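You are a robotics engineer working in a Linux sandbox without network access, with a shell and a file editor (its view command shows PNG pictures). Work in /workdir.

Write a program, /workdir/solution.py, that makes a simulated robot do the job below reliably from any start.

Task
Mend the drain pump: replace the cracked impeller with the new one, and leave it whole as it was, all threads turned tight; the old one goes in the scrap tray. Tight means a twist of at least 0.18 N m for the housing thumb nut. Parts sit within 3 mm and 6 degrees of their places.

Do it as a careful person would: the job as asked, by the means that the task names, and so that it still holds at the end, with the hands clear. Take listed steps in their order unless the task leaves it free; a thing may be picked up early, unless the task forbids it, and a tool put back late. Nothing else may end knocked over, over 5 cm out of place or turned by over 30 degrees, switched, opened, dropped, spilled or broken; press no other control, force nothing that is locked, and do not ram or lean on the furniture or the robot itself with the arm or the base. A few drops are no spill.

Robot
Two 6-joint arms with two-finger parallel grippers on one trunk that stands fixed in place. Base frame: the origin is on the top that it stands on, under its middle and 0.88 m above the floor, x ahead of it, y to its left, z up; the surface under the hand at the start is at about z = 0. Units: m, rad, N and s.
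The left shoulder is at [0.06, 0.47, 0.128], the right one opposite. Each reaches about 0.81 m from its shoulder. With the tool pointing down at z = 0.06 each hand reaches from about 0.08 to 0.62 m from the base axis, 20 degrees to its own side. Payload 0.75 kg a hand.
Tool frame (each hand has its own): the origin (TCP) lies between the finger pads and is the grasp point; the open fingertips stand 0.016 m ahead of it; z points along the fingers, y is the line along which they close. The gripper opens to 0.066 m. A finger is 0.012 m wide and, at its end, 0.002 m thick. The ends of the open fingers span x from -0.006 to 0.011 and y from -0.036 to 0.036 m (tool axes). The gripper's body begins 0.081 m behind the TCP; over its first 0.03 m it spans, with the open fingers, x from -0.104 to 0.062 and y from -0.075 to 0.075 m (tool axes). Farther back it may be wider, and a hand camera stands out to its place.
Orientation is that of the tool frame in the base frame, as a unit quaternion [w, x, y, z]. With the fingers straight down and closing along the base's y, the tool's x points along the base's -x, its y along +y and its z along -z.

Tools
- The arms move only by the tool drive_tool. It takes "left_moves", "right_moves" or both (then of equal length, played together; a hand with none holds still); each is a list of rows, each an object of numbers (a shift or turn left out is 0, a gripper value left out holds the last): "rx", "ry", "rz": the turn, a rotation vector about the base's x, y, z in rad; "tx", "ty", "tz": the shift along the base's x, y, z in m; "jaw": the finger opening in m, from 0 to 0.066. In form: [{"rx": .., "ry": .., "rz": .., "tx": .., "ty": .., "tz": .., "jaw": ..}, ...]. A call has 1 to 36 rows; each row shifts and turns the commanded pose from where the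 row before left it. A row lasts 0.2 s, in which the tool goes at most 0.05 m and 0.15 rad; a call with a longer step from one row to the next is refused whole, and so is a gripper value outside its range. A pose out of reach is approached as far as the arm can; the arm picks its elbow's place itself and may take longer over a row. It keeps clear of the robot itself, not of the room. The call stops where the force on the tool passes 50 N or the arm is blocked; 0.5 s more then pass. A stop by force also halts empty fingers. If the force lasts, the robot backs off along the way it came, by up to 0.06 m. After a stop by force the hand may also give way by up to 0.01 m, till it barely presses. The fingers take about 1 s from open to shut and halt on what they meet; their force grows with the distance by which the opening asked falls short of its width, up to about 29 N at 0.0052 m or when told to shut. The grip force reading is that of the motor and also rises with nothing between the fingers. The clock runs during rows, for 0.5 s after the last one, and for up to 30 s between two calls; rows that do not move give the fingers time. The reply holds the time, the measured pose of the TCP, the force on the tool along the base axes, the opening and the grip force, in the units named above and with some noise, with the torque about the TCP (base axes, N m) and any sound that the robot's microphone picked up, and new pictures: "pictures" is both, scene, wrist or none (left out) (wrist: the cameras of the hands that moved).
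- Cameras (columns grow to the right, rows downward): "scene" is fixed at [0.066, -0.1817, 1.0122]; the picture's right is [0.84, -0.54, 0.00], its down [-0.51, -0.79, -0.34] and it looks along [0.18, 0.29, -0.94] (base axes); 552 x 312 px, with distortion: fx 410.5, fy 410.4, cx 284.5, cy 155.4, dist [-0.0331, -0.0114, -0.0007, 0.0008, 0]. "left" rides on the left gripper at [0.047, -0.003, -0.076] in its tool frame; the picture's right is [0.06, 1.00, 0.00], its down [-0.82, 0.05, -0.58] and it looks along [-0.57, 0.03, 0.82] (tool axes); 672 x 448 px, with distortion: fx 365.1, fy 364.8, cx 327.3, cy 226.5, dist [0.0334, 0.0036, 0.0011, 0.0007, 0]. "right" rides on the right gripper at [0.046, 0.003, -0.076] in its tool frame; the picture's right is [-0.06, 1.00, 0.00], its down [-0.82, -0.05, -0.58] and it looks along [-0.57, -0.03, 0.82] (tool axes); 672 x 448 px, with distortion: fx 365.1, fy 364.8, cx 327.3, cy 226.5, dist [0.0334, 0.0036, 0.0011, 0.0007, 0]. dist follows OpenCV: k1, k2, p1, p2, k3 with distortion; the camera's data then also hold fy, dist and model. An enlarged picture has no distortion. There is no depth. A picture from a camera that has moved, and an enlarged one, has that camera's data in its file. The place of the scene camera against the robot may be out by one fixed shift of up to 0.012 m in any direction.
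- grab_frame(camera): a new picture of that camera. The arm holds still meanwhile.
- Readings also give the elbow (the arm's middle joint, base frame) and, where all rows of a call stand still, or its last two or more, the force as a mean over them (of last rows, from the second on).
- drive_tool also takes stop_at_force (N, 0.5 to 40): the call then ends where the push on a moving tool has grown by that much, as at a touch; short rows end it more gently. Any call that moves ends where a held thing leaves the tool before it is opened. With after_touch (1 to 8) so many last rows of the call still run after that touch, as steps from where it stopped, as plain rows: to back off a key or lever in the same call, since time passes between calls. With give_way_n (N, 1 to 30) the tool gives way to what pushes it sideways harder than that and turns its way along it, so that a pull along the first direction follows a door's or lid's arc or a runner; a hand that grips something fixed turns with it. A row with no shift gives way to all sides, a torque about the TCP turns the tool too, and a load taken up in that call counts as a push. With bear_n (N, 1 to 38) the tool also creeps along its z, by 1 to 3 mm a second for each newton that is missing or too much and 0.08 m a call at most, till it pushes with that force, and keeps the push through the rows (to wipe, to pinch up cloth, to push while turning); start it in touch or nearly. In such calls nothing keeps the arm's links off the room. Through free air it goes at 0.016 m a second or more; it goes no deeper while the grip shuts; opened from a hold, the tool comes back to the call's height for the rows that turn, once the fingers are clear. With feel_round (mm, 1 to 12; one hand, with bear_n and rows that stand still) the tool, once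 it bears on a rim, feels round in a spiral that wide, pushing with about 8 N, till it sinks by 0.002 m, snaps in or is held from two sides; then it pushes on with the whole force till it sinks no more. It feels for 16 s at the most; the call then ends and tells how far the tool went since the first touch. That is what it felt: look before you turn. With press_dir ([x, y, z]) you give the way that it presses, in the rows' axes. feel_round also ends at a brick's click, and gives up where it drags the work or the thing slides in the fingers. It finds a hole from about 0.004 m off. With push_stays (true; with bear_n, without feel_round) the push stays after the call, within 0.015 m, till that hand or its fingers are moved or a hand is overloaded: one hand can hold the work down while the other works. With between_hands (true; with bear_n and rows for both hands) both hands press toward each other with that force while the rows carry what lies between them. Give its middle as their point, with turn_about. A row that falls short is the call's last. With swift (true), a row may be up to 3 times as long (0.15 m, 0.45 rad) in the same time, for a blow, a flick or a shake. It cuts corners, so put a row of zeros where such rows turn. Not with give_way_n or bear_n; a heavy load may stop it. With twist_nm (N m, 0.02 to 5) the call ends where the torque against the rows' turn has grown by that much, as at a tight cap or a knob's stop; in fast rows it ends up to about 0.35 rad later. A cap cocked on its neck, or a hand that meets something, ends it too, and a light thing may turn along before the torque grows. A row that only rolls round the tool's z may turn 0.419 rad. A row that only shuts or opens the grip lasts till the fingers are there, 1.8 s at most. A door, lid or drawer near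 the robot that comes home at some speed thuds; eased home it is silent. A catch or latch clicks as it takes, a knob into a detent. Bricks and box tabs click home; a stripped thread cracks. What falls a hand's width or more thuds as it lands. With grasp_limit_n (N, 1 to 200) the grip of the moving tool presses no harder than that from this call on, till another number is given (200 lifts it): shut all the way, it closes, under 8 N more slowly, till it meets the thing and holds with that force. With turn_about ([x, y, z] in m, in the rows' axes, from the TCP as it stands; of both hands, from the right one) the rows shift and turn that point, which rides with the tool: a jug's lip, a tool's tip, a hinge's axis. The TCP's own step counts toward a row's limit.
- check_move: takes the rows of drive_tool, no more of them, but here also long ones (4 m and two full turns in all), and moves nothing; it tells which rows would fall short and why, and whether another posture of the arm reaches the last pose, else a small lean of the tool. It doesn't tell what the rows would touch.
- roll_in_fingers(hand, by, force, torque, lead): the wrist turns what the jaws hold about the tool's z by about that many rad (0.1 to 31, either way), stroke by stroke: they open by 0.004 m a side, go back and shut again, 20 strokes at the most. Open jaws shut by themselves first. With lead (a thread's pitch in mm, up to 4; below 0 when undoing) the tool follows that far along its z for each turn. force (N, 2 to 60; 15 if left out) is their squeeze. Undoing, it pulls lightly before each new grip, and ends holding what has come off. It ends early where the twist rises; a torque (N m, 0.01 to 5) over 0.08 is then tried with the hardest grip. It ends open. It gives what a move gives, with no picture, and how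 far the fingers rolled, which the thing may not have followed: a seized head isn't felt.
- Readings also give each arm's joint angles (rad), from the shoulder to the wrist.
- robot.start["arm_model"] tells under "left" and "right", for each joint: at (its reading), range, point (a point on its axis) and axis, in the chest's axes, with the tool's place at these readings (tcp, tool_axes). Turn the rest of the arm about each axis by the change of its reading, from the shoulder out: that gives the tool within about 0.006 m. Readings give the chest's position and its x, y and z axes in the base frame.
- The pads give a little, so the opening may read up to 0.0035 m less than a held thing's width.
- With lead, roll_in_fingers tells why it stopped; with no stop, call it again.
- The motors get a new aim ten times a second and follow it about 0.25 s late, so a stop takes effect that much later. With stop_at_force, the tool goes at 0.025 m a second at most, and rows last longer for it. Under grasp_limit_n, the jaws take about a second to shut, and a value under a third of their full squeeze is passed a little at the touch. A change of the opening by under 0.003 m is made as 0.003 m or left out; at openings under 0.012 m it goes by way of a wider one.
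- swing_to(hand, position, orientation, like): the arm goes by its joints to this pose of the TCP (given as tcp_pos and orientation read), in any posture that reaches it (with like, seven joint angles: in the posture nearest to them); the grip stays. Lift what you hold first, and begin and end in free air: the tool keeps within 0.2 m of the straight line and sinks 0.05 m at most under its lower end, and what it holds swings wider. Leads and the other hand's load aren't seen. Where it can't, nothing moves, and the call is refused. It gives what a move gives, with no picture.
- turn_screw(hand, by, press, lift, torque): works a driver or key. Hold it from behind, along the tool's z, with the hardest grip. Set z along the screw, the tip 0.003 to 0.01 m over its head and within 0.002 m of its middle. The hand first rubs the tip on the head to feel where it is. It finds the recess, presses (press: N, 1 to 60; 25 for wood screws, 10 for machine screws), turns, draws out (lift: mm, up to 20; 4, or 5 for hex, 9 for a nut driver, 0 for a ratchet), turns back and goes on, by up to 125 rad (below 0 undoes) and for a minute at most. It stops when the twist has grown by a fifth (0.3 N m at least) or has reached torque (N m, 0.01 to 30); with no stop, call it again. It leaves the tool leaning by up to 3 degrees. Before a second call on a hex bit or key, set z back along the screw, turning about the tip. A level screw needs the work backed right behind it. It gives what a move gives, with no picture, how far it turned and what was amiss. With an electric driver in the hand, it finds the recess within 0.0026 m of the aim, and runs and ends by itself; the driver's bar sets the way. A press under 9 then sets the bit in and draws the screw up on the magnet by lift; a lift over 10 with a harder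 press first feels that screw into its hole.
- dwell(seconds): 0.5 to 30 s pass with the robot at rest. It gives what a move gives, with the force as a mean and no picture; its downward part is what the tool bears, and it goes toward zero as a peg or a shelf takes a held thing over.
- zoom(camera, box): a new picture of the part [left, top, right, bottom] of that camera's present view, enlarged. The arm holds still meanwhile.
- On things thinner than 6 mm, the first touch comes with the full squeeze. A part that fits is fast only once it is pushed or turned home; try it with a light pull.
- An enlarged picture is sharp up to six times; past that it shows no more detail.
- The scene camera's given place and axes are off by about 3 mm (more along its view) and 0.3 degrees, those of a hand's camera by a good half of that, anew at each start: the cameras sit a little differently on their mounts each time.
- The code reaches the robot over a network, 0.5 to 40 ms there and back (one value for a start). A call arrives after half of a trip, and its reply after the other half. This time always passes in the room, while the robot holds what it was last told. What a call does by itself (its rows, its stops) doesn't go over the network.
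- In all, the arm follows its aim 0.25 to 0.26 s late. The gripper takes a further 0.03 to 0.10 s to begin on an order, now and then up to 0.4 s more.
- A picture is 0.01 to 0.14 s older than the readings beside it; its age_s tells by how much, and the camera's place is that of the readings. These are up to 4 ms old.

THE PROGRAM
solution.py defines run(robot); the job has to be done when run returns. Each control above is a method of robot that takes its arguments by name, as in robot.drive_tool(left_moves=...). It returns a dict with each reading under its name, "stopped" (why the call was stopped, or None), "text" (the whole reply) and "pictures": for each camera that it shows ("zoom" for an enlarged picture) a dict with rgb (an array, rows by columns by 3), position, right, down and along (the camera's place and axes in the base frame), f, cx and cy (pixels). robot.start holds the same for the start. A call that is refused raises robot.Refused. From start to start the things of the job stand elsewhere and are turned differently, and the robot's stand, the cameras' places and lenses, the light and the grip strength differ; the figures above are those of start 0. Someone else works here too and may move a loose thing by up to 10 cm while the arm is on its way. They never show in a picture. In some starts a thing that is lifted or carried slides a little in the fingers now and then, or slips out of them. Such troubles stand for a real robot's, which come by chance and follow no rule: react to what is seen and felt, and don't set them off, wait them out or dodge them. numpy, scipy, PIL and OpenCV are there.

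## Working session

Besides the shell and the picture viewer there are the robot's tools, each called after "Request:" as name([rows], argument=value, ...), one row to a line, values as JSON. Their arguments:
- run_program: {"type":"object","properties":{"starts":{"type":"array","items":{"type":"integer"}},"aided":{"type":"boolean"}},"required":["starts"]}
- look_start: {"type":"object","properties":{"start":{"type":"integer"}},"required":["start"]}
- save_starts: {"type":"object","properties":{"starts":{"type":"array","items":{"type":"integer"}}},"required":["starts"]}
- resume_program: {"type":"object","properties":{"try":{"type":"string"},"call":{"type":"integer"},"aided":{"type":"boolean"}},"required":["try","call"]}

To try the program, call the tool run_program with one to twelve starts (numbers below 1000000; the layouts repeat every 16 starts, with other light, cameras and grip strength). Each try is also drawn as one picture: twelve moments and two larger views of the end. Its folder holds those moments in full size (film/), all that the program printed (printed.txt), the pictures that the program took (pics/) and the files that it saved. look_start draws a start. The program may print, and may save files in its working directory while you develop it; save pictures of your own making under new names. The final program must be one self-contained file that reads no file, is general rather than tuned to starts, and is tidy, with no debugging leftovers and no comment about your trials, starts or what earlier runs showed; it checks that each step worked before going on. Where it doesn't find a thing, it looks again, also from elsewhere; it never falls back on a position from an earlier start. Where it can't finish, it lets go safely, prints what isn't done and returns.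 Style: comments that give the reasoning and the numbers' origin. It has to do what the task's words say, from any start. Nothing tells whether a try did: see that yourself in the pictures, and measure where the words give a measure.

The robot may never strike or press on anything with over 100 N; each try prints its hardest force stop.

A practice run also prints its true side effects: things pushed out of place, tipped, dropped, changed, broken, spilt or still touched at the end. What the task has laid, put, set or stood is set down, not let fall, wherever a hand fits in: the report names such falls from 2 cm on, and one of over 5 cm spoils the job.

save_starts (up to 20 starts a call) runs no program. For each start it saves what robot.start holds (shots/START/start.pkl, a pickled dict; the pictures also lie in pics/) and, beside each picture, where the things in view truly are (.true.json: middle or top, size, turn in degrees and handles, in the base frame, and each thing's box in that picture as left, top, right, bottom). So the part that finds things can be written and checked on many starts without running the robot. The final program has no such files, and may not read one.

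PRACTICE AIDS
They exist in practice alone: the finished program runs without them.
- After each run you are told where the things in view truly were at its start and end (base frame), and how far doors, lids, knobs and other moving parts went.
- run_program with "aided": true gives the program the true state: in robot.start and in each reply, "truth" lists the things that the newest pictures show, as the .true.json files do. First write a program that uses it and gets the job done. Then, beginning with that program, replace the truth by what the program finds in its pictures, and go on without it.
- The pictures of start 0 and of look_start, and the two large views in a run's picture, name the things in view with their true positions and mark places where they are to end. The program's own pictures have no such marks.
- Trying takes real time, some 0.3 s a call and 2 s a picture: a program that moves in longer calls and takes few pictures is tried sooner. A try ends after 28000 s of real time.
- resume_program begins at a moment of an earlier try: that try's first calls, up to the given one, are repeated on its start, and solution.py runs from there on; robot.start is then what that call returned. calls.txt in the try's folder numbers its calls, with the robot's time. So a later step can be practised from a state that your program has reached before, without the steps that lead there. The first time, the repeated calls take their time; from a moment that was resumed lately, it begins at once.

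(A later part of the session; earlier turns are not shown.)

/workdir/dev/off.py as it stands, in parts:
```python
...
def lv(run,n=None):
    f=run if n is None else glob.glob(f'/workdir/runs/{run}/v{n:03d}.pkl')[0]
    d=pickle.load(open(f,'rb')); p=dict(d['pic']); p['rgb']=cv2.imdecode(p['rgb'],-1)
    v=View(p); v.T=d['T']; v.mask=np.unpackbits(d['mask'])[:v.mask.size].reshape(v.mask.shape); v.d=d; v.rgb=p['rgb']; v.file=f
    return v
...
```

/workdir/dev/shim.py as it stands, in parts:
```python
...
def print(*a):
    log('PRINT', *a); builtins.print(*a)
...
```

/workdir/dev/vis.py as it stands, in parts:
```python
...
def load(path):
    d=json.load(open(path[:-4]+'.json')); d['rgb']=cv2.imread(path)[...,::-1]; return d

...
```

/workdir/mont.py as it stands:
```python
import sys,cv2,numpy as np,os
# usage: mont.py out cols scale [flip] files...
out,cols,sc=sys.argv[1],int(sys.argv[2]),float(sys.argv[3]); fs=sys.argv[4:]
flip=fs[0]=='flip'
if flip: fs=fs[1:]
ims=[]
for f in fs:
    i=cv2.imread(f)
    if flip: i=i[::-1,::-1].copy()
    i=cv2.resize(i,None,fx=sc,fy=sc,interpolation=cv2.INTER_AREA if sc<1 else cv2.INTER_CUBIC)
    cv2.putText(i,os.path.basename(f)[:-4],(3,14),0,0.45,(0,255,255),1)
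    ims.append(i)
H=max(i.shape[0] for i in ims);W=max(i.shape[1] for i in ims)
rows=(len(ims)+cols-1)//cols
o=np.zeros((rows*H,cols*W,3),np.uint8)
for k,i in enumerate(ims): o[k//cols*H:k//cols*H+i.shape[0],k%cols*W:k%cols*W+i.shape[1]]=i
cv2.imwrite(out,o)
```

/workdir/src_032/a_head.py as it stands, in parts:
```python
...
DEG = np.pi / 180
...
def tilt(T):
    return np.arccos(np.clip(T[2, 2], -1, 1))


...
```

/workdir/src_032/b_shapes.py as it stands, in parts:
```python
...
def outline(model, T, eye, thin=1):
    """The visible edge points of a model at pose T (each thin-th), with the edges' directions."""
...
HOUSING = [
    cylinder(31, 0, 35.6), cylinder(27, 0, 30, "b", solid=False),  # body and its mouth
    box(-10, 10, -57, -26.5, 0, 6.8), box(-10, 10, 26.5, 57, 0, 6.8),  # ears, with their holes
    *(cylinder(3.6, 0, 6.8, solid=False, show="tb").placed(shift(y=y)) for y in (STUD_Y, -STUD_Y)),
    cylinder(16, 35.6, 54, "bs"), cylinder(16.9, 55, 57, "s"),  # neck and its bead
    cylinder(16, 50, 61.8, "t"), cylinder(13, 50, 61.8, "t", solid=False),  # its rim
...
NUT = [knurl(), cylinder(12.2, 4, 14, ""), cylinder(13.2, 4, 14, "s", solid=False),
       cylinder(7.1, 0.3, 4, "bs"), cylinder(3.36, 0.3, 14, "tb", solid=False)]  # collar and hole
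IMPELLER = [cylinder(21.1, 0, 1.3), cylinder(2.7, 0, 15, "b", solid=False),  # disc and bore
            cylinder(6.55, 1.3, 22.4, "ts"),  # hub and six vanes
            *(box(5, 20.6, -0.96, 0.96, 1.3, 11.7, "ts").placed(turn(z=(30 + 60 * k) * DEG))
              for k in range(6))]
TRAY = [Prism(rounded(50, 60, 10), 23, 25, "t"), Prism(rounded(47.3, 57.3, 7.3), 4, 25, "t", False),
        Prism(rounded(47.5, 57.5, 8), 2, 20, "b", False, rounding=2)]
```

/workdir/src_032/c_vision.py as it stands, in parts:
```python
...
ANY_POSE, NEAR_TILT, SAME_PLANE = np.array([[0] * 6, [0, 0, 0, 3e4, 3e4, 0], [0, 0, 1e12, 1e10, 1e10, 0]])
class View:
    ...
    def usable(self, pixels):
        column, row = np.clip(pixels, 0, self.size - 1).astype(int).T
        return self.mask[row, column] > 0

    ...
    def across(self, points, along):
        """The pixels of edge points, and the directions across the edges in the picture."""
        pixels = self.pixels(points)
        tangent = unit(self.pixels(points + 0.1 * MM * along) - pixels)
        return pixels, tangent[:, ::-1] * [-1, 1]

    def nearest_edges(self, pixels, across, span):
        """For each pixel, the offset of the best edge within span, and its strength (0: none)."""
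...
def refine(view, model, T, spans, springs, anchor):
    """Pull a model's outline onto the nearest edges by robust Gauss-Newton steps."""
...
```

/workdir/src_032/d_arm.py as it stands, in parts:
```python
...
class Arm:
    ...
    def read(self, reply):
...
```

```bash
cd /workdir; cat lg.sh; cat dev/off.py; cat dev/cand.py; cat go.py; cat build.py; ls dev; ./lg.sh 032_start49 1440 1540 . 200 | head -120
```

```text
#!/bin/bash
# lg.sh run from to [pattern]
awk -F'[][ ]' -v a=$2 -v b=$3 '$2>=a && $2<=b' /workdir/runs/$1/log.txt | grep -E "${4:-.}" | sed -e "s/ | dq.*//" -e "s/ [0-9.]*s$//" -e "s/  */ /g" -e "s/housing thumb //g" | cut -c1-${5:-170}
import sys; sys.path.insert(0,'/workdir/dev')
exec(open('/workdir/dev/core.py').read())
import pickle,glob,time,re
_src=open('/workdir/dev/shim.py').read()
exec(_src[_src.index('def overlay'):_src.index('_fit = fit')]); exec(_src[_src.index('def show('):_src.index('class _Robot')])
np.set_printoptions(suppress=True,linewidth=200,precision=3)
def lv(run,n=None):
    f=run if n is None else glob.glob(f'/workdir/runs/{run}/v{n:03d}.pkl')[0]
    d=pickle.load(open(f,'rb')); p=dict(d['pic']); p['rgb']=cv2.imdecode(p['rgb'],-1)
    v=View(p); v.T=d['T']; v.mask=np.unpackbits(d['mask'])[:v.mask.size].reshape(v.mask.shape); v.d=d; v.rgb=p['rgb']; v.file=f
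    return v
def views(pat,name,lo=0):
    for f in sorted(glob.glob(f'/workdir/runs/{pat}/v*.pkl')):
        d=pickle.load(open(f,'rb'))
        if d.get('name')==name and d['score']>lo: yield lv(f)
def tune(vs,make,x0,steps,rounds=2):
    x=list(x0); Ts=[v.d['fitT'] for v in vs]
    def ev(x):
        m=make(*x); r=[refine(v,m(v) if callable(m) else m,T,(4,3,2,2),ANY_POSE,T) for v,T in zip(vs,Ts)]; return np.mean([a for a,_ in r]),[T for _,T in r]
    best,Ts=ev(x); print('start',best)
    for _ in range(rounds):
        for i,s in enumerate(steps):
            for d in (s,-s):
                while s:
                    y=list(x); y[i]=round(y[i]+d,3); sc,T=ev(y)
                    if sc<=best+1e-4: break
                    x,best,Ts=y,sc,T
        print(x,best)
    return x,Ts
exec(open('/workdir/dev/off.py').read())
def bench(run,n):
    st=pickle.load(open(f'/workdir/runs/{run}/state_{n}.pkl','rb'))
    Arm.__init__=lambda s,r,name: s.__dict__.update(st['arms'][name])
    job=Repair(None); job.__dict__.update(st['job'])
    for p in job.parts+[job.pump,job.tray]: p.__dict__.update(st['parts'][p.name])
    return job
class Eye:
    def __init__(s,v): s.v=v
    def look(s,*a): return s.v
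_f=fit; LAST=[]
def fit(*a):
    r=_f(*a); LAST.append(r); return r
# usage: go.py run_dir step [new_step [patch]] -> builds solution.py to resume at that checkpoint
import sys,re,subprocess
s=open('/workdir/dev/t_all.py').read()
if len(sys.argv)>1:
    run,step=sys.argv[1:3]
    n=re.findall(r'\[(\d+) \d+\] ## CHECKPOINT %s '%step,open(f'/workdir/runs/{run}/log.txt').read())[0]
    s=s.replace('STATE=None; FROM=0',f'STATE="/workdir/runs/{run}/state_{n}.pkl"; FROM={sys.argv[3] if len(sys.argv)>3 else step}'); print('call',n)
    if len(sys.argv)>4: s=s.replace('#PATCH',sys.argv[4])
open('/tmp/t_run.py','w').write(s); subprocess.run(['python3','/workdir/build.py','/tmp/t_run.py'])
import sys,glob
s='\n'.join(open(f).read() for f in sorted(glob.glob('/workdir/src/*.py'))).rstrip()+'\n'
open('/workdir/dev/core.py','w').write(s)
if len(sys.argv)>1: s+=open('/workdir/dev/shim.py').read()+open(sys.argv[1]).read()
open('/workdir/solution.py','w').write(s)
compile(s,'solution.py','exec'); print(len(s.splitlines()),'lines')
__pycache__
arm.py
cand.py
core.py
drop.py
drops.pkl
fing.pkl
fing.py
fing2.py
fing3.py
fit0.py
idp.py
lay.py
lib.py
log.txt
nutfit.py
off.py
par.pkl
pf.py
rank.py
rank2.py
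reach.py
resight.py
shim.py
t_all.py
t_drop.py
t_hand.py
t_survey.py
t_tq.py
top.py
trayfit.py
vis.py
[1440 2055] ## grip right thumb nut 0.0241
[1441 2057] go r [0. 0. 6.] [0. 0. 0.] -> [0.8 1.1 0.2] [ 0.1 -0.1 0.3] F -4.0 w 0.0241
[1442 2058] go r [0.8 1.1 6.2] [ 0.1 -0.1 0.3] -> [ 0.7 0.7 -0. ] [ 0.2 -0. 0.4] F -4.6 w 0.0241
[1443 2059] go r [0.7 0.7 6. ] [ 0.2 -0. 0.4] -> [0.8 0.8 0.2] [ 0.1 -0. 0.1] F -4.2 w 0.0241
[1444 2060] go r [0.8 0.8 6.2] [ 0.1 -0. 0.1] -> [ 0.2 -0.2 0.8] [ 0.1 -0. 0.1] F -4.5 w 0.0241
[1447 2064] go r [ 0. 0. 50.] [0. 0. 0.] -> [-0.4 -0.4 -0.2] [0.1 0. 0.2] F -4.3 w 0.0241
[1449 2067] go r [ 0. 0. 95.8] [0. 0. 0.] -> [ 1.2 0.9 -0.7] [-0.1 -0.1 -0.1] F -3.8 w 0.0241
[1451 2072] go r [-132.4 -157.2 -4.2] [ 59.9 44.5 -48.9] -> [-0.3 2. 0.7] [ 0.6 0.1 -0.5] F 0.0 w 0.0241
[1453 2075] go r [ -0.3 2. -144.4] [ 0.6 0.1 -0.5] -> [-0.2 1. -1.2] [-0.3 0.1 -0.4] F 2.5 w 0.0241
[1454 2076] go r [-0.2 1. -3. ] [-0.3 0.1 -0.4] -> [-1.4 0.9 -0.4] [-0.2 -0. -0.2] F 2.1 w 0.0241
[1455 2077] go r [-1.4 0.9 -3. ] [-0.2 -0. -0.2] -> [-1.8 1.2 0.3] [-0.1 0.1 -0.2] F 1.3 w 0.0241
[1456 2078] go r [-1.8 1.2 -3. ] [-0.1 0.1 -0.2] -> [-1.7 0.7 -0.2] [-0. 0.1 0.2] F 2.2 w 0.0241
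[1457 2079] go r [-1.7 0.7 -3. ] [-0. 0.1 0.2] -> [-0.8 1.1 -0.7] [ 0. -0.1 -0.2] F 2.8 w 0.0241
[1458 2080] go r [-0.8 1.1 -3. ] [ 0. -0.1 -0.2] -> [-1.6 0.9 -0.2] [ 0. -0. -0.] F 2.1 w 0.0241
[1459 2082] go r [-1.6 0.9 -3. ] [ 0. -0. -0.] -> [-1.5 0.8 0.3] [-0. 0. 0.1] F 3.5 w 0.0241
[1460 2083] go r [-1.5 0.8 -3. ] [-0. 0. 0.1] -> [-1.1 1.2 0.7] [-0.1 0.1 -0. ] F 2.6 w 0.0241
[1461 2084] go r [-1.1 1.2 -3. ] [-0.1 0.1 -0. ] -> [-1.3 1. 0.6] [-0. 0. 0.1] F 1.9 w 0.0241
[1462 2085] go r [-1.3 1. -3. ] [-0. 0. 0.1] -> [-0.9 1.1 0.3] [ 0. 0. -0.1] F 2.2 w 0.0241
[1463 2086] go r [-0.9 1.1 -3. ] [ 0. 0. -0.1] -> [-1.2 0.9 0.8] [-0.1 -0. -0. ] F 3.0 w 0.0241
[1464 2087] go r [-1.2 0.9 -3. ] [-0.1 -0. -0. ] -> [-1. 1. 0.] [ 0. 0. -0.1] F 2.7 w 0.0241
[1465 2088] go r [-1. 1. -3.] [ 0. 0. -0.1] -> [-1.8 -0.1 -2.6] [-0.6 0.1 0.1] F 10.2 w 0.0241
[1466 2090] go r [-1.8 -0.1 -5. ] [-0.6 0.1 0.1] -> [-2.5 -1. -4.7] [-1. 0.2 0.3] F 14.8 w 0.0241
[1466 2090] ## lower True [ -2.5 -1. -16. ] [-1. 0.2 0.3] 14.8
[1470 2094] go r [ 5.2 -39.6 30.1] [0. 0. 0.] -> [-2.1 1.5 1.7] [0. 0.1 0.3] F -5.0 w 0.0361
[1472 2096] go r [ 0. 0. 50.] [0. 0. 0.] -> [-0.9 1.1 -0.1] [ 0. -0.1 0.1] F -3.6 w 0.0361
[1475 2100] go r [ 0. 0. 100.4] [0. 0. 0.] -> [-0.1 1.2 -1.9] [ 0. -0.2 0. ] F -3.0 w 0.0361
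[1477 2106] go r [-134.8 68.1 80.3] [-44.5 39.3 -89.6] -> [ 1.5 -1.9 3.6] [ 0.8 -1.2 0.1] F -3.3 w 0.066
[1479 2106] fit v306 nut 0.71 [ 500.6 -196.3 28.5] yaw 1.4 tilt 38.1 
[1481 2111] go r [281.5 71.8 -72.3] [ 0.8 -1.2 0.1] -> [ 1.3 -1.6 -0.8] [-0.2 -0.2 -0.1] F -3.2 w 0.066
[1482 2111] fit v307 nut 0.33 [ 501.5 -200.1 20.1] yaw 14.5 tilt 33.8 
[1484 2111] fit v309 nut 0.22 [ 525.3 -121.8 -2.9] yaw 10.4 tilt 24.1 
[1488 2111] fit v313 nut 0.31 [ 520.8 -168.2 13.6] yaw 73.3 tilt 106.8 
[1491 2118] go r [-158.7 -45.3 75.1] [-0.2 -0.2 -0.1] -> [-0.7 -1.2 -0.4] [-0.3 0.3 0. ] F 2.3 w 0.066
[1493 2118] fit v316 nut 0.45 [ 520.6 -195.2 -2.1] yaw 9.2 tilt 27.9 
[1494 2118] fit v317 nut 0.27 [ 286.4 -283.6 6.2] yaw 8.0 tilt 32.1 
[1495 2118] fit v318 nut 0.37 [ 350.5 -191.4 1.8] yaw 13.2 tilt 32.1 
[1496 2118] fit v319 nut 0.33 [290.6 -30.6 11. ] yaw -13.4 tilt 28.4 
[1497 2118] fit v320 nut 0.47 [ 351. -216.8 13.1] yaw 19.7 tilt 90.6 
[1498 2118] fit v321 nut 0.67 [316.9 -4.8 27.6] yaw -156.7 tilt 102.0 
[1500 2126] go r [ -3.9 234. -76.3] [-0.3 0.3 0. ] -> [ 1.5 0.1 -1.2] [-0.1 -0. 0.2] F -4.0 w 0.066
[1501 2126] fit v322 nut 0.37 [334.9 7.3 14.4] yaw -115.8 tilt 109.1 
[1502 2126] fit v323 nut 0.35 [ 346.3 -184.2 3.1] yaw -69.2 tilt 87.9 
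[1503 2126] fit v324 nut 0.34 [ 325.8 -169.2 17.4] yaw 164.9 tilt 60.0 
[1505 2130] go r [-145.3 -115.1 74.7] [-0.1 -0. 0.2] -> [ 0.3 -0.4 -0. ] [-0.4 0.1 0. ] F 2.6 w 0.066
[1507 2130] fit v326 nut 0.70 [ 494.3 -195.5 36.5] yaw -33.6 tilt 35.8 
[1509 2136] go r [310.3 -75.9 -75.9] [-0.4 0.1 0. ] -> [ 1.3 -1.1 -0.4] [ 0.1 0. -0.1] F -3.7 w 0.066
[1510 2136] fit v327 nut 0.33 [ 500.1 -196.8 38. ] yaw -42.8 tilt 37.2 
[1516 2136] fit v333 nut 0.54 [ 563.2 -112.5 14.2] yaw -72.1 tilt 69.0 
[1518 2142] go r [ 1.3 81.9 -0.4] [ 0.1 0. -0.1] -> [-1.2 1. -0.1] [-0.2 0.2 -0.1] F -3.8 w 0.066
[1519 2142] fit v334 nut 0.57 [545.9 -99.4 22.2] yaw -9.6 tilt 82.9 
[1519 2142] fit v334 nut 0.35 [534. -83.7 45.1] yaw -4.1 tilt 97.1 
[1519 2142] ## found right thumb nut [545.9 -99.4 22.2] yaw -9.6 tilt 82.9 [('nut', [0.26, 0.104, 0.103], 180.0, 0), ('nut', [0.283, -0.296, 0.007], 12.0, 90)]
[1521 2146] go r [-161.2 -126.5 75.8] [-0.2 0.2 -0.1] -> [0.6 0.8 0.8] [ 0.3 -0.1 -0.1] F 3.0 w 0.066
[1524 2150] go r [ 0.6 160.8 0.8] [ 0.3 -0.1 -0.1] -> [1.8 0.1 0.2] [ 0.2 -0. 0. ] F -5.1 w 0.066
[1525 2150] ## plan right thumb nut right [546. -93. 35.] yaw 88 lean 25 | [ 432. -305. 27.] yaw 58 lean 52 |
[1527 2155] go r [264.2 -29.4 -82. ] [ 19.3 -19.8 86.3] -> [ 1.4 1.3 -1.4] [ 0. 0.4 -0.1] F -1.1 w 0.042
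[1529 2158] go r [ 1.4 1.3 -124.4] [ 0. 0.4 -0.1] -> [ 0.4 -0.7 -16. ] [-1.2 0.9 -0.2] F 17.2 w 0.0405
[1530 2158] fit v337 nut 0.12 [545.3 -88.9 21.5] yaw -9.8 tilt 84.7 
[1531 2158] fit v338 nut 0.45 [538.2 -47.1 21.6] yaw 3.6 tilt 87.0 
[1531 2158] PRINT Setback: the right thumb nut is not where it was.
[1535 2163] go r [ 0. 0. 50.] [0. 0. 0.] -> [-0.1 0.3 7.7] [ 0.4 -0. -0.2] F -2.7 w 0.0532
[1537 2166] go r [ 0. 0. 63.] [0. 0. 0.] -> [ 0. -0.1 0.6] [-0.1 0.4 0.2] F -4.8 w 0.0532
[1540 2171] go r [-260.5 25. 82.8] [-19.1 21.8 -87. ] -> [-1.7 -2.9 9.1] [ 1.2 -1.1 0.2] F -3.8 w 0.066
```

```bash
cd /workdir; cat dev/shim.py; cat dev/t_all.py; ./lg.sh 032_start49 1540 1760 "fit|found|PRINT" 200 | head -150; ls runs/032_start49 | head -20
```

```text
# ======== DEV SHIM ========
import pickle, time, builtins, traceback, functools
np.set_printoptions(suppress=True, linewidth=220, precision=4)
_S = dict(n=0, t=0, truth={}, calls=0, robot=None)
def log(*a):
    with open('log.txt', 'a') as f: builtins.print(f"[{_S['calls']} {_S['t']:.0f}]", *a, file=f)
def print(*a):
    log('PRINT', *a); builtins.print(*a)
def show(x): return f'{(x[:3]*1000).round(1)} {np.degrees(x[3:]).round(1)}'
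def showT(T): return f'{(T[:3,3]*1000).round(1)} yaw {heading(T[:3,0])/DEG:.1f} tilt {tilt(T)/DEG:.1f}'
class _Robot:
    def __init__(s, r): s.r = r; s.start = r.start; s.Refused = r.Refused; s.note(r.start)
    def note(s, r):
        _S['t'] = r.get('time', _S['t'])
        h = ' '.join(l for l in r['text'].splitlines() if l.startswith('heard'))
        if h: log('##', h)
        if r.get('stopped'): log('## STOPPED', r['stopped'])
        if r.get('truth'):
            _S['truth'] = [t for t in r['truth'] if any(k in t['name'] for k in ('impeller', 'nut', 'p housing', 'motor', 'scrap tray'))]
    def __getattr__(s, k):
        f = getattr(s.r, k)
        def g(**kw):
            r = f(**kw); _S['calls'] += 1; s.note(r); return r
        return g
_vi = View.__init__
def _view_init(s, p):
    _vi(s, p); s.pic = p; s.truth = _S['truth']; _S['n'] += 1; s.n = _S['n']
View.__init__ = _view_init
def save_view(v, **extra):
    pic = dict(v.pic); pic['rgb'] = cv2.imencode('.png', np.ascontiguousarray(pic['rgb']))[1]
    pickle.dump(dict(pic=pic, T=v.T, mask=np.packbits(v.mask), truth=v.truth, **extra), open(f'v{v.n:03d}.pkl', 'wb'))
def overlay(v, model, T):
    im = np.clip((v.image / 16) ** 2 - 4, 0, 255).astype(np.uint8)[..., ::-1].copy()
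    im[v.mask == 0] = im[v.mask == 0] * 0.7 + np.array([40, 0, 0])
    if T is not None:
        px, ac = v.across(*outline(model, T, v.T[:3, 3])); ok = v.usable(px)
        if ok.sum():
            off, st = v.nearest_edges(px[ok], ac[ok], 2)
            for p, o, g in zip(px[ok], off, st):
                cv2.circle(im, tuple((p * 16).astype(int).tolist()), 14, (0, 255, 0) if abs(o) < 1 and g > 0 else (0, 0, 255), -1, cv2.LINE_AA, 4)
    return im
_fit = fit
def fit(view, model, guesses, level=ANY_POSE):
    t = time.process_time(); sc, T = _fit(view, model, guesses, level)
    name = {id(NUT): 'nut', id(HOUSING): 'housing', id(IMPELLER): 'imp', id(TRAY): 'tray'}.get(id(model), 'pump')
    log(f'  fit v{view.n:03d} {name} {sc:.2f}', showT(T), {3: 'flat', 4: 'level', 6: ''}[(level == 0).sum()], f'{time.process_time()-t:.1f}s')
    save_view(view, name=name, fitT=T, guesses=guesses, score=sc, fitted=[p.fitted for p in _S['job'].parts])
    cv2.imwrite(f'v{view.n:03d}.jpg', overlay(view, model, T))
    return sc, T
def _wrap(cls, name, after=None, before=None):
    f = getattr(cls, name, None)
    if f is None: return
    @functools.wraps(f)
    def g(s, *a, **k):
        pre = before(s, *a, **k) if before else None
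        r = f(s, *a, **k)
        if after: after(s, r, pre, *a, **k)
        return r
    setattr(cls, name, g)
_wrap(Arm, 'go', before=lambda s, target, *a, **k: (s.off(target), s.q),
      after=lambda s, r, pre, target, joints=None, *a, **k: log('   go', s.name[0], joints or '', show(pre[0]), '->', show(s.off(target)), 'F', s.push, 'w', s.opening, '| dq', ((s.q-pre[1])*1e3).round(1), 'c-q', ((s.command-s.q)*1e3).round(1), 'leads', *(s.leads(s.q)*1e3).round(1), 'q', s.q.round(3), 'touch'*k.get('touching',0)))
_wrap(Arm, 'is_at', after=lambda s, *a: log('   err', s.name[0], show(s.error)))
_wrap(Arm, 'look', after=lambda s, v, *a, **k: save_view(v))
def truth(*keys): return [(t['name'], t['centre'], t['yaw'], t['tilt']) for t in _S['truth'] if any(k in t['name'] for k in keys)]
def checkpoint(job, tag):
    for a in job.arms: a.robot = None
    pickle.dump((job.__dict__, _S['calls'], _S['n']), open(f'state_{_S["calls"]}.pkl', 'wb')) if False else None
    st = dict(calls=_S['calls'], n=_S['n'], busy=job.busy.name,
              job={k: v for k, v in job.__dict__.items() if isinstance(v, (float, int, np.ndarray))},
              parts={p.name: {k: v for k, v in p.__dict__.items() if k in ('pose', 'fitted', 'lost')} for p in job.parts + [job.pump, job.tray]},
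              arms={a.name: {k: (v.name if k == 'held' and v else v) for k, v in a.__dict__.items() if k not in ('robot', 'lens')} for a in job.arms},
              lens={a.name: a.lens.pic for a in job.arms})
    pickle.dump(st, open(f'state_{_S["calls"]}.pkl', 'wb'))
    for a in job.arms: a.robot = _S['robot']
    log('## CHECKPOINT', tag)
def begin(robot, cls, state=None):
    _S['robot'] = robot = _Robot(robot)
    if state is None:
        _S['job'] = job = cls(robot); return job
    st = pickle.load(open(state, 'rb'))
    def init(s, robot, name):
        s.__dict__.update(st['arms'][name]); s.robot = robot; s.lens = View(st['lens'][name])
    Arm.__init__ = init
    _S['job'] = job = cls(robot); job.__dict__.update(st['job']); job.busy = getattr(job, st['busy'])
    for p in job.parts + [job.pump, job.tray]:
        p.__dict__.update(st['parts'][p.name])
        for a in job.arms:
            if isinstance(a.held, str) and a.held == p.name: a.held = p
    _S.update(calls=st['calls'], n=st['n'])
    return job
_wrap(Repair, 'gap', after=lambda s, r, pre, arm, part: log('## gap', part.name, round(r/MM, 2), truth(part.name[-7:])))
for _n in ('plan', 'plan_turn'): _wrap(Repair, _n, after=lambda s, r, pre, part, *a: r and log('## plan', part.name, r[0].name, *[f'{(T[:3,3]*1000).round()} yaw {heading(-T[:,0])/DEG:.0f} lean {180-tilt(T)/DEG:.0f} |' for T in r[1:3]]))
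_wrap(Repair, 'sight_held', after=lambda s, r, pre, arm: log('## hold', arm.held.name, showT(DOWN@arm.hold)))
_wrap(Arm, 'lower', after=lambda s, r, pre, target, *a, **k: log('## lower', r, show(s.off(target)), s.push))
_wrap(Repair, 'torque_stroke', before=lambda s, *a: _S.update(tw=[]), after=lambda s, r, pre, arm, part: log('## torque', round(r, 2), _S.pop('tw')))
_wrap(Arm, 'read', after=lambda s, *a: _S['tw'].append((s.twist, round(float((s.command[5] - s.q[5]) / DEG), 1))) if 'tw' in _S else None)
_wrap(Arm, 'grip', after=lambda s, r, pre, part: log('## grip', part.name, s.opening))
STATE=None; FROM=0
_Repair = Repair
_steps = Repair.steps
Repair.steps = lambda s: _steps(s)[FROM:]
def _before(s, step, part):
    checkpoint(s, f'{[(a, b) for a, b, _ in _steps(s)].index((step, part))} {step.__name__} {part.name}')
_wrap(Repair, 'attempt', before=_before)
_wrap(Repair, 'find', after=lambda s, r, pre, part, *a, **k: log('## found', part.name, showT(part.pose), truth(part.name[-7:])))
_run = run
def run(robot):
    global Repair
    job = begin(robot, _Repair, STATE)
    #PATCH
    Repair = lambda r: job
    try: _run(robot)
    except Exception: print(traceback.format_exc())
[1542 2171] fit v340 nut 0.39 [ 529.8 -211.9 -13.7] yaw 12.6 tilt 3.9 
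[1543 2171] fit v341 nut 0.30 [ 296.1 -294.5 -9.2] yaw -12.0 tilt 23.3 
[1544 2171] fit v342 nut 0.37 [277.3 96.4 82.7] yaw 4.5 tilt 19.7 
[1545 2171] fit v343 nut 0.24 [279.2 142.4 4.3] yaw 11.8 tilt 26.5 
[1546 2171] fit v344 nut 0.32 [292. 122.6 31. ] yaw 59.4 tilt 90.2 
[1547 2171] fit v345 nut 0.40 [278.6 79.2 102.7] yaw -113.0 tilt 88.8 
[1548 2171] fit v346 nut 0.66 [508.8 13.4 59.7] yaw -74.8 tilt 81.9 
[1549 2171] fit v347 nut 0.41 [323.4 92.6 33.4] yaw -114.7 tilt 91.4 
[1553 2180] fit v349 nut 0.43 [ 510.8 -191.4 2.3] yaw 13.1 tilt 26.6 
[1554 2180] fit v350 nut 0.33 [ 346.6 -206.3 5. ] yaw 7.3 tilt 4.6 
[1555 2180] fit v351 nut 0.27 [ 291.8 -293.3 -9.1] yaw 14.3 tilt 21.5 
[1556 2180] fit v352 nut 0.39 [290.6 -30.2 8.9] yaw -8.1 tilt 28.2 
[1557 2180] fit v353 nut 0.45 [ 340.4 -219.7 39.3] yaw -15.2 tilt 87.2 
[1558 2180] fit v354 nut 0.43 [ 327.6 -147.9 -37.5] yaw 48.0 tilt 88.9 
[1559 2180] fit v355 nut 0.35 [ 298.6 -293.2 3.4] yaw -70.5 tilt 88.7 
[1560 2180] fit v356 nut 0.58 [ 363.5 -190.5 9.2] yaw -20.1 tilt 79.2 
[1563 2188] fit v357 nut 0.65 [ 343.8 -188.2 17.2] yaw -8.2 tilt 86.7 
[1563 2188] fit v357 nut 0.56 [ 338. -171. 36.3] yaw -5.1 tilt 93.3 
[1563 2188] ## found right thumb nut [ 343.8 -188.2 17.2] yaw -8.2 tilt 86.7 [('nut', [0.26, 0.104, 0.103], 180.0, 0), ('nut', [0.283, -0.296, 0.007], 12.0, 90)]
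[1575 2203] fit v360 nut 0.74 [ 350.4 -187.1 16.7] yaw -5.0 tilt 87.9 
[1578 2206] fit v361 nut 0.69 [ 347.3 -187.2 17.2] yaw -7.3 tilt 84.9 
[1581 2208] fit v362 nut 0.52 [ 349.6 -187.8 10.2] yaw -7.5 tilt 85.8 
[1582 2208] fit v363 nut 0.76 [ 350.5 -187.3 16.1] yaw -7.0 tilt 85.2 
[1583 2208] fit v364 nut 0.69 [ 346.9 -187.2 16.4] yaw -7.5 tilt 85.2 
[1586 2211] fit v365 nut 0.65 [ 342.1 -178.9 19.2] yaw -11.0 tilt 79.3 
[1589 2214] fit v366 nut 0.67 [ 348.7 -187.9 20.1] yaw -9.6 tilt 82.5 
[1592 2216] fit v367 nut 0.67 [ 354. -189.5 23.1] yaw -9.4 tilt 79.7 
[1596 2219] fit v368 nut 0.68 [ 357.7 -190.3 23.9] yaw -9.9 tilt 79.1 
[1599 2221] fit v369 nut 0.69 [ 359.9 -190.8 26.9] yaw -9.5 tilt 79.1 
[1603 2224] fit v370 nut 0.67 [ 364.5 -191.7 30.5] yaw -8.0 tilt 79.5 
[1606 2227] fit v371 nut 0.68 [ 358. -192.4 32.7] yaw -6.7 tilt 78.8 
[1609 2229] fit v372 nut 0.71 [ 350.5 -191.4 31. ] yaw -4.9 tilt 79.4 
[1609 2229] PRINT Setback: the hand does not get to its place.
[1628 2255] fit v375 nut 0.41 [ 341.9 -188.9 34.7] yaw -4.8 tilt 83.6 
[1629 2255] fit v376 nut 0.74 [ 342. -188.8 42.8] yaw -4.0 tilt 86.5 
[1632 2258] fit v377 nut 0.69 [ 339.9 -189. 41. ] yaw -4.3 tilt 85.5 
[1633 2258] fit v378 nut 0.54 [ 335.7 -188.9 41.8] yaw -3.9 tilt 85.5 
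[1636 2260] fit v379 nut 0.40 [ 335.9 -182.3 39.1] yaw -4.8 tilt 84.3 
[1637 2260] fit v380 nut 0.60 [ 328.9 -181.9 43. ] yaw -5.3 tilt 80.5 
[1640 2263] fit v381 nut 0.67 [ 335.2 -190.2 43.9] yaw -3.8 tilt 83.5 
[1643 2265] fit v382 nut 0.57 [ 336.4 -193. 43.8] yaw -4.1 tilt 80.2 
[1647 2268] fit v383 nut 0.66 [ 336.8 -193.6 45.2] yaw -4.6 tilt 79.5 
[1650 2271] fit v384 nut 0.70 [ 337.4 -193.4 44.5] yaw -7.1 tilt 79.6 
[1652 2274] PRINT Setback: the fingers did not close on the right thumb nut.
[1670 2299] fit v387 nut 0.34 [ 345.1 -194.4 42.8] yaw -7.4 tilt 77.7 
[1671 2299] fit v388 nut 0.39 [ 339.3 -190.9 39.8] yaw -5.6 tilt 79.1 
[1671 2299] PRINT Setback: the right thumb nut is not where it was.
[1681 2311] fit v390 nut 0.40 [ 521.6 -186. -12. ] yaw 5.3 tilt 26.6 
[1682 2311] fit v391 nut 0.27 [ 289.1 -290.1 -16.3] yaw 15.9 tilt 17.3 
[1683 2311] fit v392 nut 0.33 [ 340.8 -194.3 -0.5] yaw -1.3 tilt 24.2 
[1684 2311] fit v393 nut 0.37 [293.3 -14.7 -11. ] yaw -11.4 tilt 26.0 
[1685 2311] fit v394 nut 0.67 [315.6 -9.9 33.1] yaw 108.7 tilt 102.1 
[1688 2319] fit v395 nut 0.58 [339.2 7.2 1.3] yaw -154.8 tilt 108.3 
[1688 2319] fit v395 nut 0.62 [323. 9.2 -6.8] yaw -111.6 tilt 71.7 
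[1688 2319] ## found right thumb nut [323. 9.2 -6.8] yaw -111.6 tilt 71.7 [('nut', [0.26, 0.104, 0.103], 180.0, 0), ('nut', [0.283, -0.296, 0.007], 12.0, 90)]
[1702 2339] fit v398 nut 0.31 [315.6 21.2 8.3] yaw -103.0 tilt 80.3 
[1703 2339] fit v399 nut 0.59 [306.8 7.9 -3.1] yaw -107.1 tilt 80.4 
[1706 2342] fit v400 nut 0.17 [309.3 8.4 17.6] yaw -109.1 tilt 74.2 
[1707 2342] fit v401 nut 0.70 [314.7 -7. 4.9] yaw -137.8 tilt 73.0 
[1710 2345] fit v402 nut 0.40 [322.3 1.4 -7. ] yaw 176.0 tilt 75.4 
[1711 2345] fit v403 nut 0.42 [303.7 8.6 10.9] yaw -136.1 tilt 75.5 
[1711 2345] PRINT Setback: the right thumb nut is not where it was.
[1724 2363] fit v405 nut 0.36 [ 287.7 -286.4 5. ] yaw -12.5 tilt 25.0 
[1725 2363] fit v406 nut 0.30 [278.8 98.5 76.4] yaw 5.5 tilt 17.4 
[1726 2363] fit v407 nut 0.38 [ 525.1 -214.8 -11. ] yaw -3.2 tilt 25.9 
[1727 2363] fit v408 nut 0.34 [ 335.8 -181.2 8.3] yaw 4.3 tilt 31.9 
[1728 2363] fit v409 nut 0.70 [508.8 12.5 59.8] yaw -91.8 tilt 81.7 
[1729 2363] fit v410 nut 0.36 [ 336.2 -210.2 1.7] yaw 122.8 tilt 92.1 
[1730 2363] fit v411 nut 0.73 [560. -30. -13.7] yaw -128.4 tilt 86.4 
[1733 2372] fit v412 nut 0.62 [553.6 -30.8 -7.2] yaw -155.1 tilt 86.2 
[1733 2372] fit v412 nut 0.60 [553.1 -13.2 -5.6] yaw -165.5 tilt 92.9 
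[1733 2372] ## found right thumb nut [553.6 -30.8 -7.2] yaw -155.1 tilt 86.2 [('nut', [0.26, 0.104, 0.103], 180.0, 0), ('nut', [0.283, -0.296, 0.007], 12.0, 90)]
[1739 2379] PRINT Given up: no hand can carry the right thumb nut from where it is. Not done: fasten the right thumb nut; check the tray for the cracked impeller
calls.txt
film
film.png
log.txt
pics
printed.txt
solution.py
state_1101.pkl
state_1403.pkl
state_715.pkl
state_955.pkl
v160.pkl
v161.jpg
v161.pkl
v162.jpg
v162.pkl
v163.jpg
v163.pkl
v164.jpg
v164.pkl
```

```bash
cd /workdir; R=runs/032_start49; python3 mont.py /tmp/m.png 3 0.8 $R/v317.jpg $R/v341.jpg $R/v355.jpg $R/v357.jpg $R/v334.jpg $R/v395.jpg $R/v412.jpg $R/v409.jpg $R/v391.jpg
```

```text
(no output)
```

View /tmp/m.png

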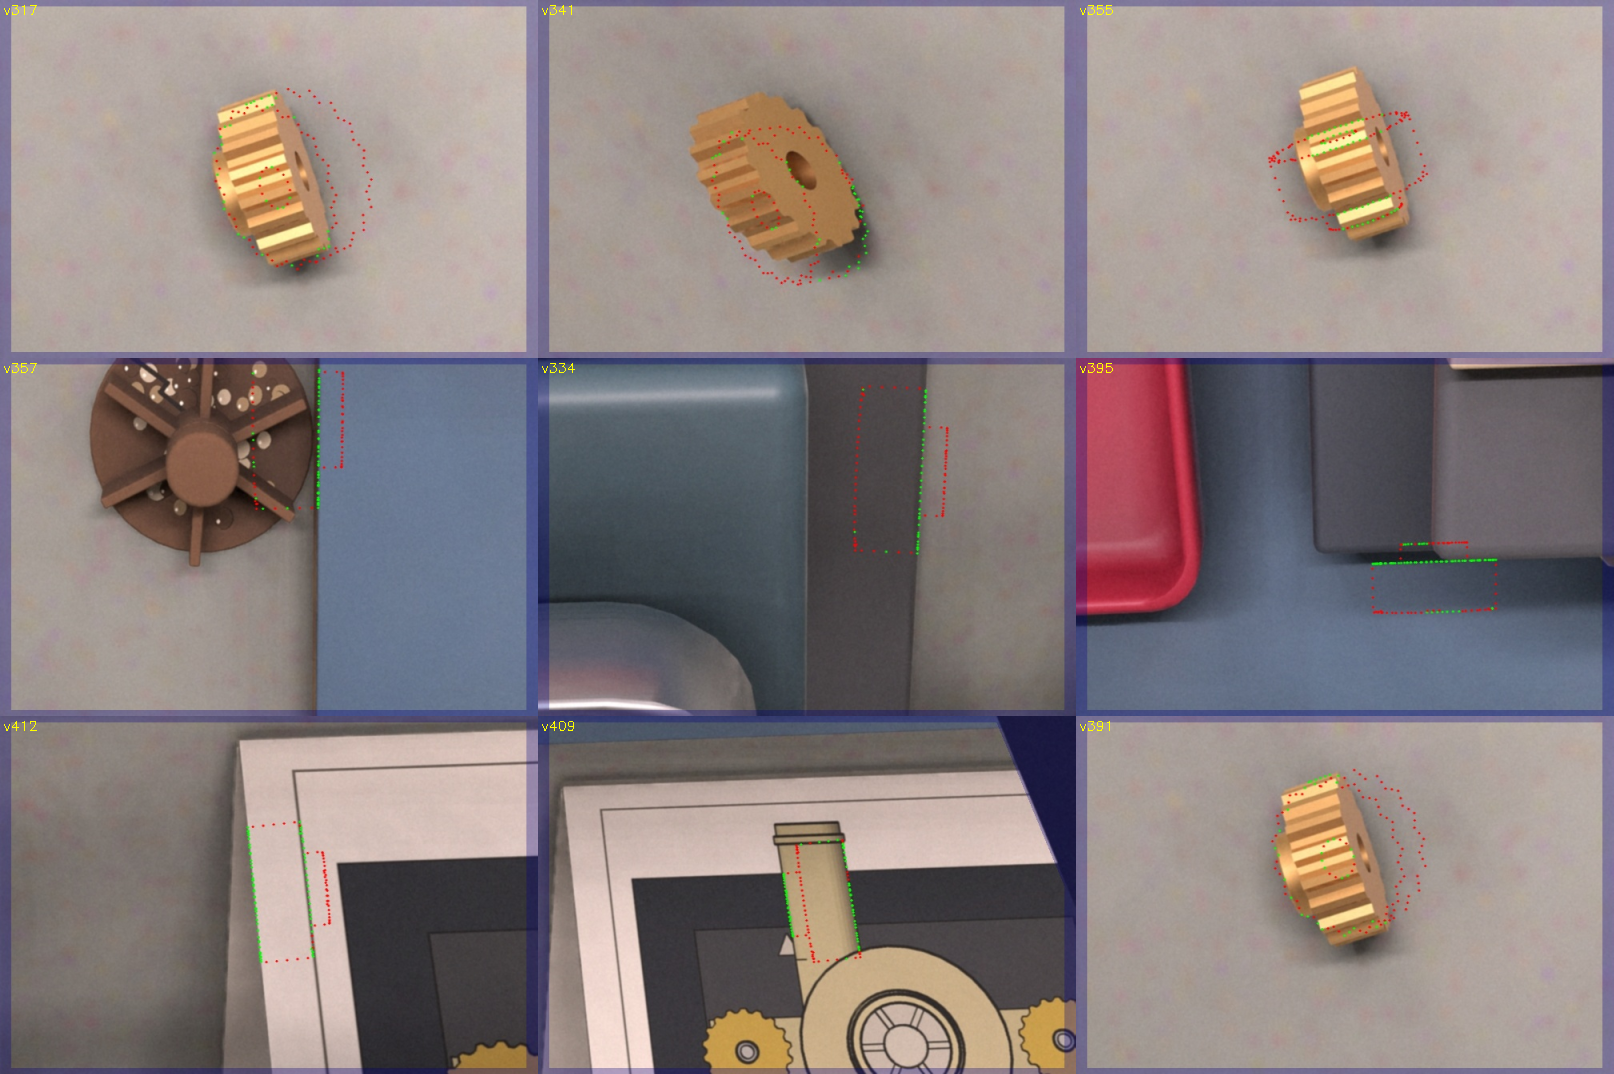

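```bash
cd /workdir; nproc; cat > /tmp/sc.py <<'EOF'
exec(open('/workdir/dev/off.py').read())
from multiprocessing import Pool
M=dict(nut=NUT,housing=HOUSING,imp=IMPELLER,tray=TRAY)
def scores(v,model,T):
    px,ac=v.across(*outline(model,T,v.T[:3,3])); ok=v.usable(px); px,ac=px[ok],ac[ok]
    if len(px)<10: return 0,0,0
    off,st=v.nearest_edges(px,ac,2); hit=(abs(off)<1)&(st>0)
    a=np.arange(8)*np.pi/8
    w=(ac@[np.cos(a),np.sin(a)])**2
    return hit.mean(),(hit@w/w.sum(0)).min(),(hit@w**2/(w**2).sum(0)).min()
def one(f):
    d=pickle.load(open(f,'rb'))
    if d.get('name') not in M or d['score']<0.45: return
    v=lv(f); m=M[d['name']]
    s,T=refine(v,m,d['fitT'],(3,2,2),ANY_POSE,d['fitT'])
    return (f,d['name'],s,*scores(v,m,T),tilt(T)/DEG,*T[:3,3])
fs=sorted(glob.glob('/workdir/runs/027_*/v*.pkl')+glob.glob('/workdir/runs/03[0-2]_*/v*.pkl')+glob.glob('/workdir/runs/029_*/v*.pkl'))
with Pool() as p: R=[r for r in p.map(one,fs,20) if r]
pickle.dump(R,open('/tmp/sc.pkl','wb'))
for n in M:
    A=np.array([r[2:6] for r in R if r[1]==n]); print(n,len(A)); print(np.percentile(A,[0,1,2,5,10,50],axis=0))
    for r in sorted([r for r in R if r[1]==n],key=lambda r:r[4])[:70 if n=='nut' else 25]:
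        if r[4]<0.56: print('  ',r[0][14:],np.array(r[2:]))
EOF
time python3 /tmp/sc.py
```

```text
2
nut 736
[[0.368 0.368 0.053 0.001]
 [0.54  0.528 0.145 0.118]
 [0.589 0.615 0.21  0.174]
 [0.719 0.722 0.475 0.451]
 [0.877 0.877 0.85  0.833]
 [0.936 0.936 0.917 0.906]]
   032_start49/v412.pkl [ 0.575  0.583  0.053  0.001 92.931  0.553 -0.013 -0.006]
   032_start49/v401.pkl [ 0.694  0.694  0.057  0.005 72.999  0.315 -0.006  0.006]
   032_start49/v399.pkl [ 0.578  0.4    0.06   0.06  80.423  0.308  0.007 -0.012]
   032_start49/v357.pkl [ 0.368  0.368  0.113  0.111 93.264  0.338 -0.171  0.038]
   032_start49/v356.pkl [ 0.438  0.582  0.114  0.071 79.184  0.363 -0.191  0.012]
   032_start49/v371.pkl [ 0.71   0.697  0.123  0.052 78.893  0.358 -0.192  0.033]
   032_start49/v411.pkl [ 0.721  0.705  0.131  0.072 86.369  0.56  -0.03  -0.013]
   032_start49/v395.pkl [ 0.474  0.623  0.144  0.138 71.82   0.322  0.01  -0.004]
   032_start49/v394.pkl [  0.679   0.66    0.145   0.143 102.054   0.316  -0.009   0.032]
   027_start53/v156.pkl [ 0.633  0.664  0.153  0.132 37.976  0.477  0.134  0.038]
   032_start49/v370.pkl [ 0.642  0.524  0.158  0.137 79.487  0.364 -0.192  0.031]
   032_start49/v380.pkl [ 0.594  0.594  0.161  0.129 80.553  0.329 -0.182  0.042]
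   032_start49/v377.pkl [ 0.538  0.691  0.203  0.172 85.426  0.34  -0.189  0.041]
   027_start48/v098.pkl [ 0.656  0.692  0.205  0.162 38.835  0.489 -0.185  0.031]
   032_start49/v366.pkl [ 0.667  0.48   0.205  0.182 82.512  0.349 -0.188  0.02 ]
   032_start49/v333.pkl [ 0.537  0.537  0.211  0.077 68.973  0.563 -0.113  0.014]
   032_start49/v321.pkl [  0.576   0.667   0.212   0.216 102.078   0.317  -0.005   0.028]
   032_start49/v383.pkl [ 0.671  0.664  0.215  0.179 79.511  0.337 -0.194  0.045]
   032_start49/v378.pkl [ 0.543  0.543  0.227  0.175 85.51   0.336 -0.189  0.042]
   032_start49/v320.pkl [ 0.446  0.369  0.237  0.225 90.821  0.351 -0.217  0.014]
   032_start49/v361.pkl [ 0.688  0.688  0.237  0.198 84.904  0.347 -0.187  0.018]
   032_start49/v381.pkl [ 0.627  0.653  0.248  0.234 83.472  0.335 -0.19   0.044]
   032_start49/v326.pkl [ 0.703  0.709  0.256  0.224 35.772  0.494 -0.195  0.036]
   032_start49/v367.pkl [ 0.657  0.66   0.277  0.261 79.827  0.354 -0.189  0.023]
   032_start49/v376.pkl [ 0.611  0.737  0.279  0.241 86.37   0.342 -0.189  0.043]
   032_start49/v384.pkl [ 0.678  0.697  0.284  0.271 79.615  0.337 -0.193  0.044]
   032_start49/v368.pkl [ 0.697  0.684  0.305  0.315 79.146  0.358 -0.19   0.024]
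   032_start49/v364.pkl [ 0.555  0.684  0.319  0.302 85.215  0.347 -0.187  0.016]
   032_start49/v369.pkl [ 0.662  0.523  0.34   0.296 79.216  0.36  -0.191  0.027]
   032_start49/v353.pkl [ 0.45   0.45   0.343  0.315 87.212  0.34  -0.22   0.039]
   032_start49/v372.pkl [ 0.701  0.57   0.346  0.315 79.4    0.351 -0.191  0.031]
   032_start49/v362.pkl [ 0.518  0.518  0.347  0.31  85.714  0.35  -0.188  0.01 ]
   032_start49/v360.pkl [ 0.723  0.723  0.362  0.338 87.876  0.35  -0.187  0.017]
   032_start49/v306.pkl [ 0.713  0.719  0.367  0.355 38.108  0.501 -0.197  0.028]
   032_start49/v382.pkl [ 0.571  0.562  0.377  0.348 80.195  0.336 -0.193  0.044]
   032_start49/v346.pkl [ 0.574  0.639  0.423  0.365 81.861  0.509  0.013  0.06 ]
   032_start49/v365.pkl [ 0.636  0.636  0.445  0.459 79.337  0.342 -0.179  0.019]
   032_start49/v409.pkl [ 0.615  0.675  0.485  0.429 81.694  0.509  0.012  0.06 ]
housing 156
[[0.661 0.659 0.575 0.54 ]
 [0.721 0.719 0.685 0.642]
 [0.799 0.797 0.75  0.733]
 [0.827 0.829 0.782 0.752]
 [0.845 0.849 0.806 0.78 ]
 [0.896 0.898 0.872 0.857]]
imp 219
[[0.488 0.482 0.432 0.385]
 [0.574 0.565 0.522 0.499]
 [0.617 0.596 0.532 0.512]
 [0.666 0.66  0.571 0.54 ]
 [0.696 0.692 0.632 0.601]
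 [0.835 0.835 0.809 0.791]]
   027_start62/v152.pkl [0.488 0.482 0.432 0.411 1.294 0.241 0.025 0.097]
   032_start49/v163.pkl [ 0.645  0.587  0.462  0.385 29.451  0.264  0.067  0.099]
   030_start60/v143.pkl [ 0.565  0.561  0.522  0.511  0.488  0.271 -0.115  0.015]
   032_start49/v217.pkl [0.638 0.632 0.522 0.501 0.944 0.262 0.062 0.092]
   027_start62/v134.pkl [ 0.572  0.554  0.527  0.499  1.662  0.348 -0.011  0.034]
   032_start49/v205.pkl [0.618 0.613 0.54  0.514 1.432 0.26  0.062 0.109]
   027_start50/v014.pkl [0.583 0.586 0.546 0.54  0.283 0.329 0.09  0.002]
   027_start49/v122.pkl [0.644 0.64  0.554 0.52  0.151 0.26  0.063 0.124]
   032_start49/v213.pkl [0.615 0.615 0.555 0.529 1.416 0.261 0.063 0.099]
   032_start49/v215.pkl [0.63  0.636 0.556 0.524 0.307 0.261 0.063 0.094]
tray 82
[[0.515 0.518 0.394 0.388]
 [0.589 0.586 0.418 0.415]
 [0.638 0.631 0.466 0.468]
 [0.666 0.673 0.561 0.524]
 [0.742 0.74  0.676 0.657]
 [0.857 0.857 0.797 0.791]]
   027_start48/v147.pkl [ 0.515  0.518  0.394  0.388  5.412  0.269 -0.096  0.012]
   027_start52/v247.pkl [ 0.606  0.602  0.423  0.422  1.61   0.229 -0.071  0.006]
   027_start53/v010.pkl [ 0.665  0.672  0.492  0.496  6.263  0.287 -0.15  -0.002]
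   027_start49/v112.pkl [ 0.658  0.649  0.557  0.533  1.059  0.274 -0.097 -0.001]
real	0m12.845s
user	0m18.663s
sys	0m3.426s
```

```bash
cd /workdir; R=runs; python3 mont.py /tmp/m.png 3 0.8 $R/027_start48/v147.jpg $R/027_start52/v247.jpg $R/027_start53/v010.jpg $R/027_start62/v152.jpg $R/032_start49/v163.jpg $R/030_start60/v143.jpg $R/032_start49/v217.jpg $R/027_start62/v134.jpg $R/027_start50/v014.jpg
python3 - <<'EOF'
import pickle,numpy as np
np.set_printoptions(suppress=True,precision=3,linewidth=200)
R=pickle.load(open('/tmp/sc.pkl','rb'))
for r in sorted([r for r in R if r[1]=='nut' and r[4]>0.5],key=lambda r:r[4])[:22]: print(r[0][14:],np.array(r[2:]))
print('toppled')
for r in [r for r in R if r[1]=='nut' and r[4]>0.5 and r[6]>50 and r[6]<150]: print(r[0][14:],np.array(r[2:]))
EOF
```

```text
032_start49/v363.pkl [ 0.747  0.753  0.568  0.55  85.241  0.35  -0.187  0.016]
032_start49/v255.pkl [ 0.698  0.698  0.668  0.65   0.659  0.408  0.345 -0.005]
027_start52/v088.pkl [ 0.806  0.806  0.763  0.74   0.514  0.249 -0.222 -0.006]
027_start52/v193.pkl [ 0.833  0.833  0.77   0.744  0.668  0.251 -0.222 -0.006]
027_start48/v238.pkl [ 0.857  0.857  0.797  0.769  5.28   0.201 -0.268  0.016]
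027_start48/v306.pkl [0.849 0.833 0.798 0.787 0.225 0.247 0.01  0.099]
032_start49/v261.pkl [0.846 0.835 0.802 0.789 0.469 0.407 0.345 0.017]
027_start55/v212.pkl [ 0.878  0.878  0.805  0.782  0.585  0.332 -0.294  0.023]
027_start48/v294.pkl [0.825 0.825 0.805 0.798 0.244 0.247 0.01  0.099]
027_start52/v157.pkl [0.912 0.901 0.809 0.773 0.911 0.202 0.314 0.017]
027_start52/v194.pkl [ 0.857  0.849  0.818  0.799  0.73   0.252 -0.223 -0.006]
027_start49/v164.pkl [0.876 0.876 0.822 0.816 0.898 0.261 0.323 0.018]
027_start52/v073.pkl [0.855 0.847 0.824 0.809 0.27  0.217 0.042 0.102]
027_start49/v209.pkl [ 0.889  0.889  0.827  0.796  1.633  0.209 -0.283  0.022]
032_start49/v296.pkl [ 0.86   0.86   0.83   0.818  1.397  0.422 -0.138  0.005]
027_start52/v071.pkl [0.852 0.861 0.83  0.817 0.174 0.217 0.042 0.101]
027_start52/v076.pkl [0.856 0.848 0.83  0.813 0.289 0.217 0.043 0.102]
027_start62/v231.pkl [ 0.847  0.847  0.83   0.818  0.984  0.204 -0.324 -0.001]
027_start48/v320.pkl [0.865 0.857 0.831 0.819 0.1   0.247 0.01  0.098]
027_start48/v104.pkl [ 0.86   0.86   0.831  0.812  0.5    0.329 -0.326 -0.004]
032_start49/v259.pkl [ 0.855  0.847  0.832  0.821  0.301  0.408  0.346 -0.005]
027_start52/v195.pkl [ 0.857  0.857  0.833  0.812  0.762  0.252 -0.223 -0.006]
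toppled
032_start49/v363.pkl [ 0.747  0.753  0.568  0.55  85.241  0.35  -0.187  0.016]
```

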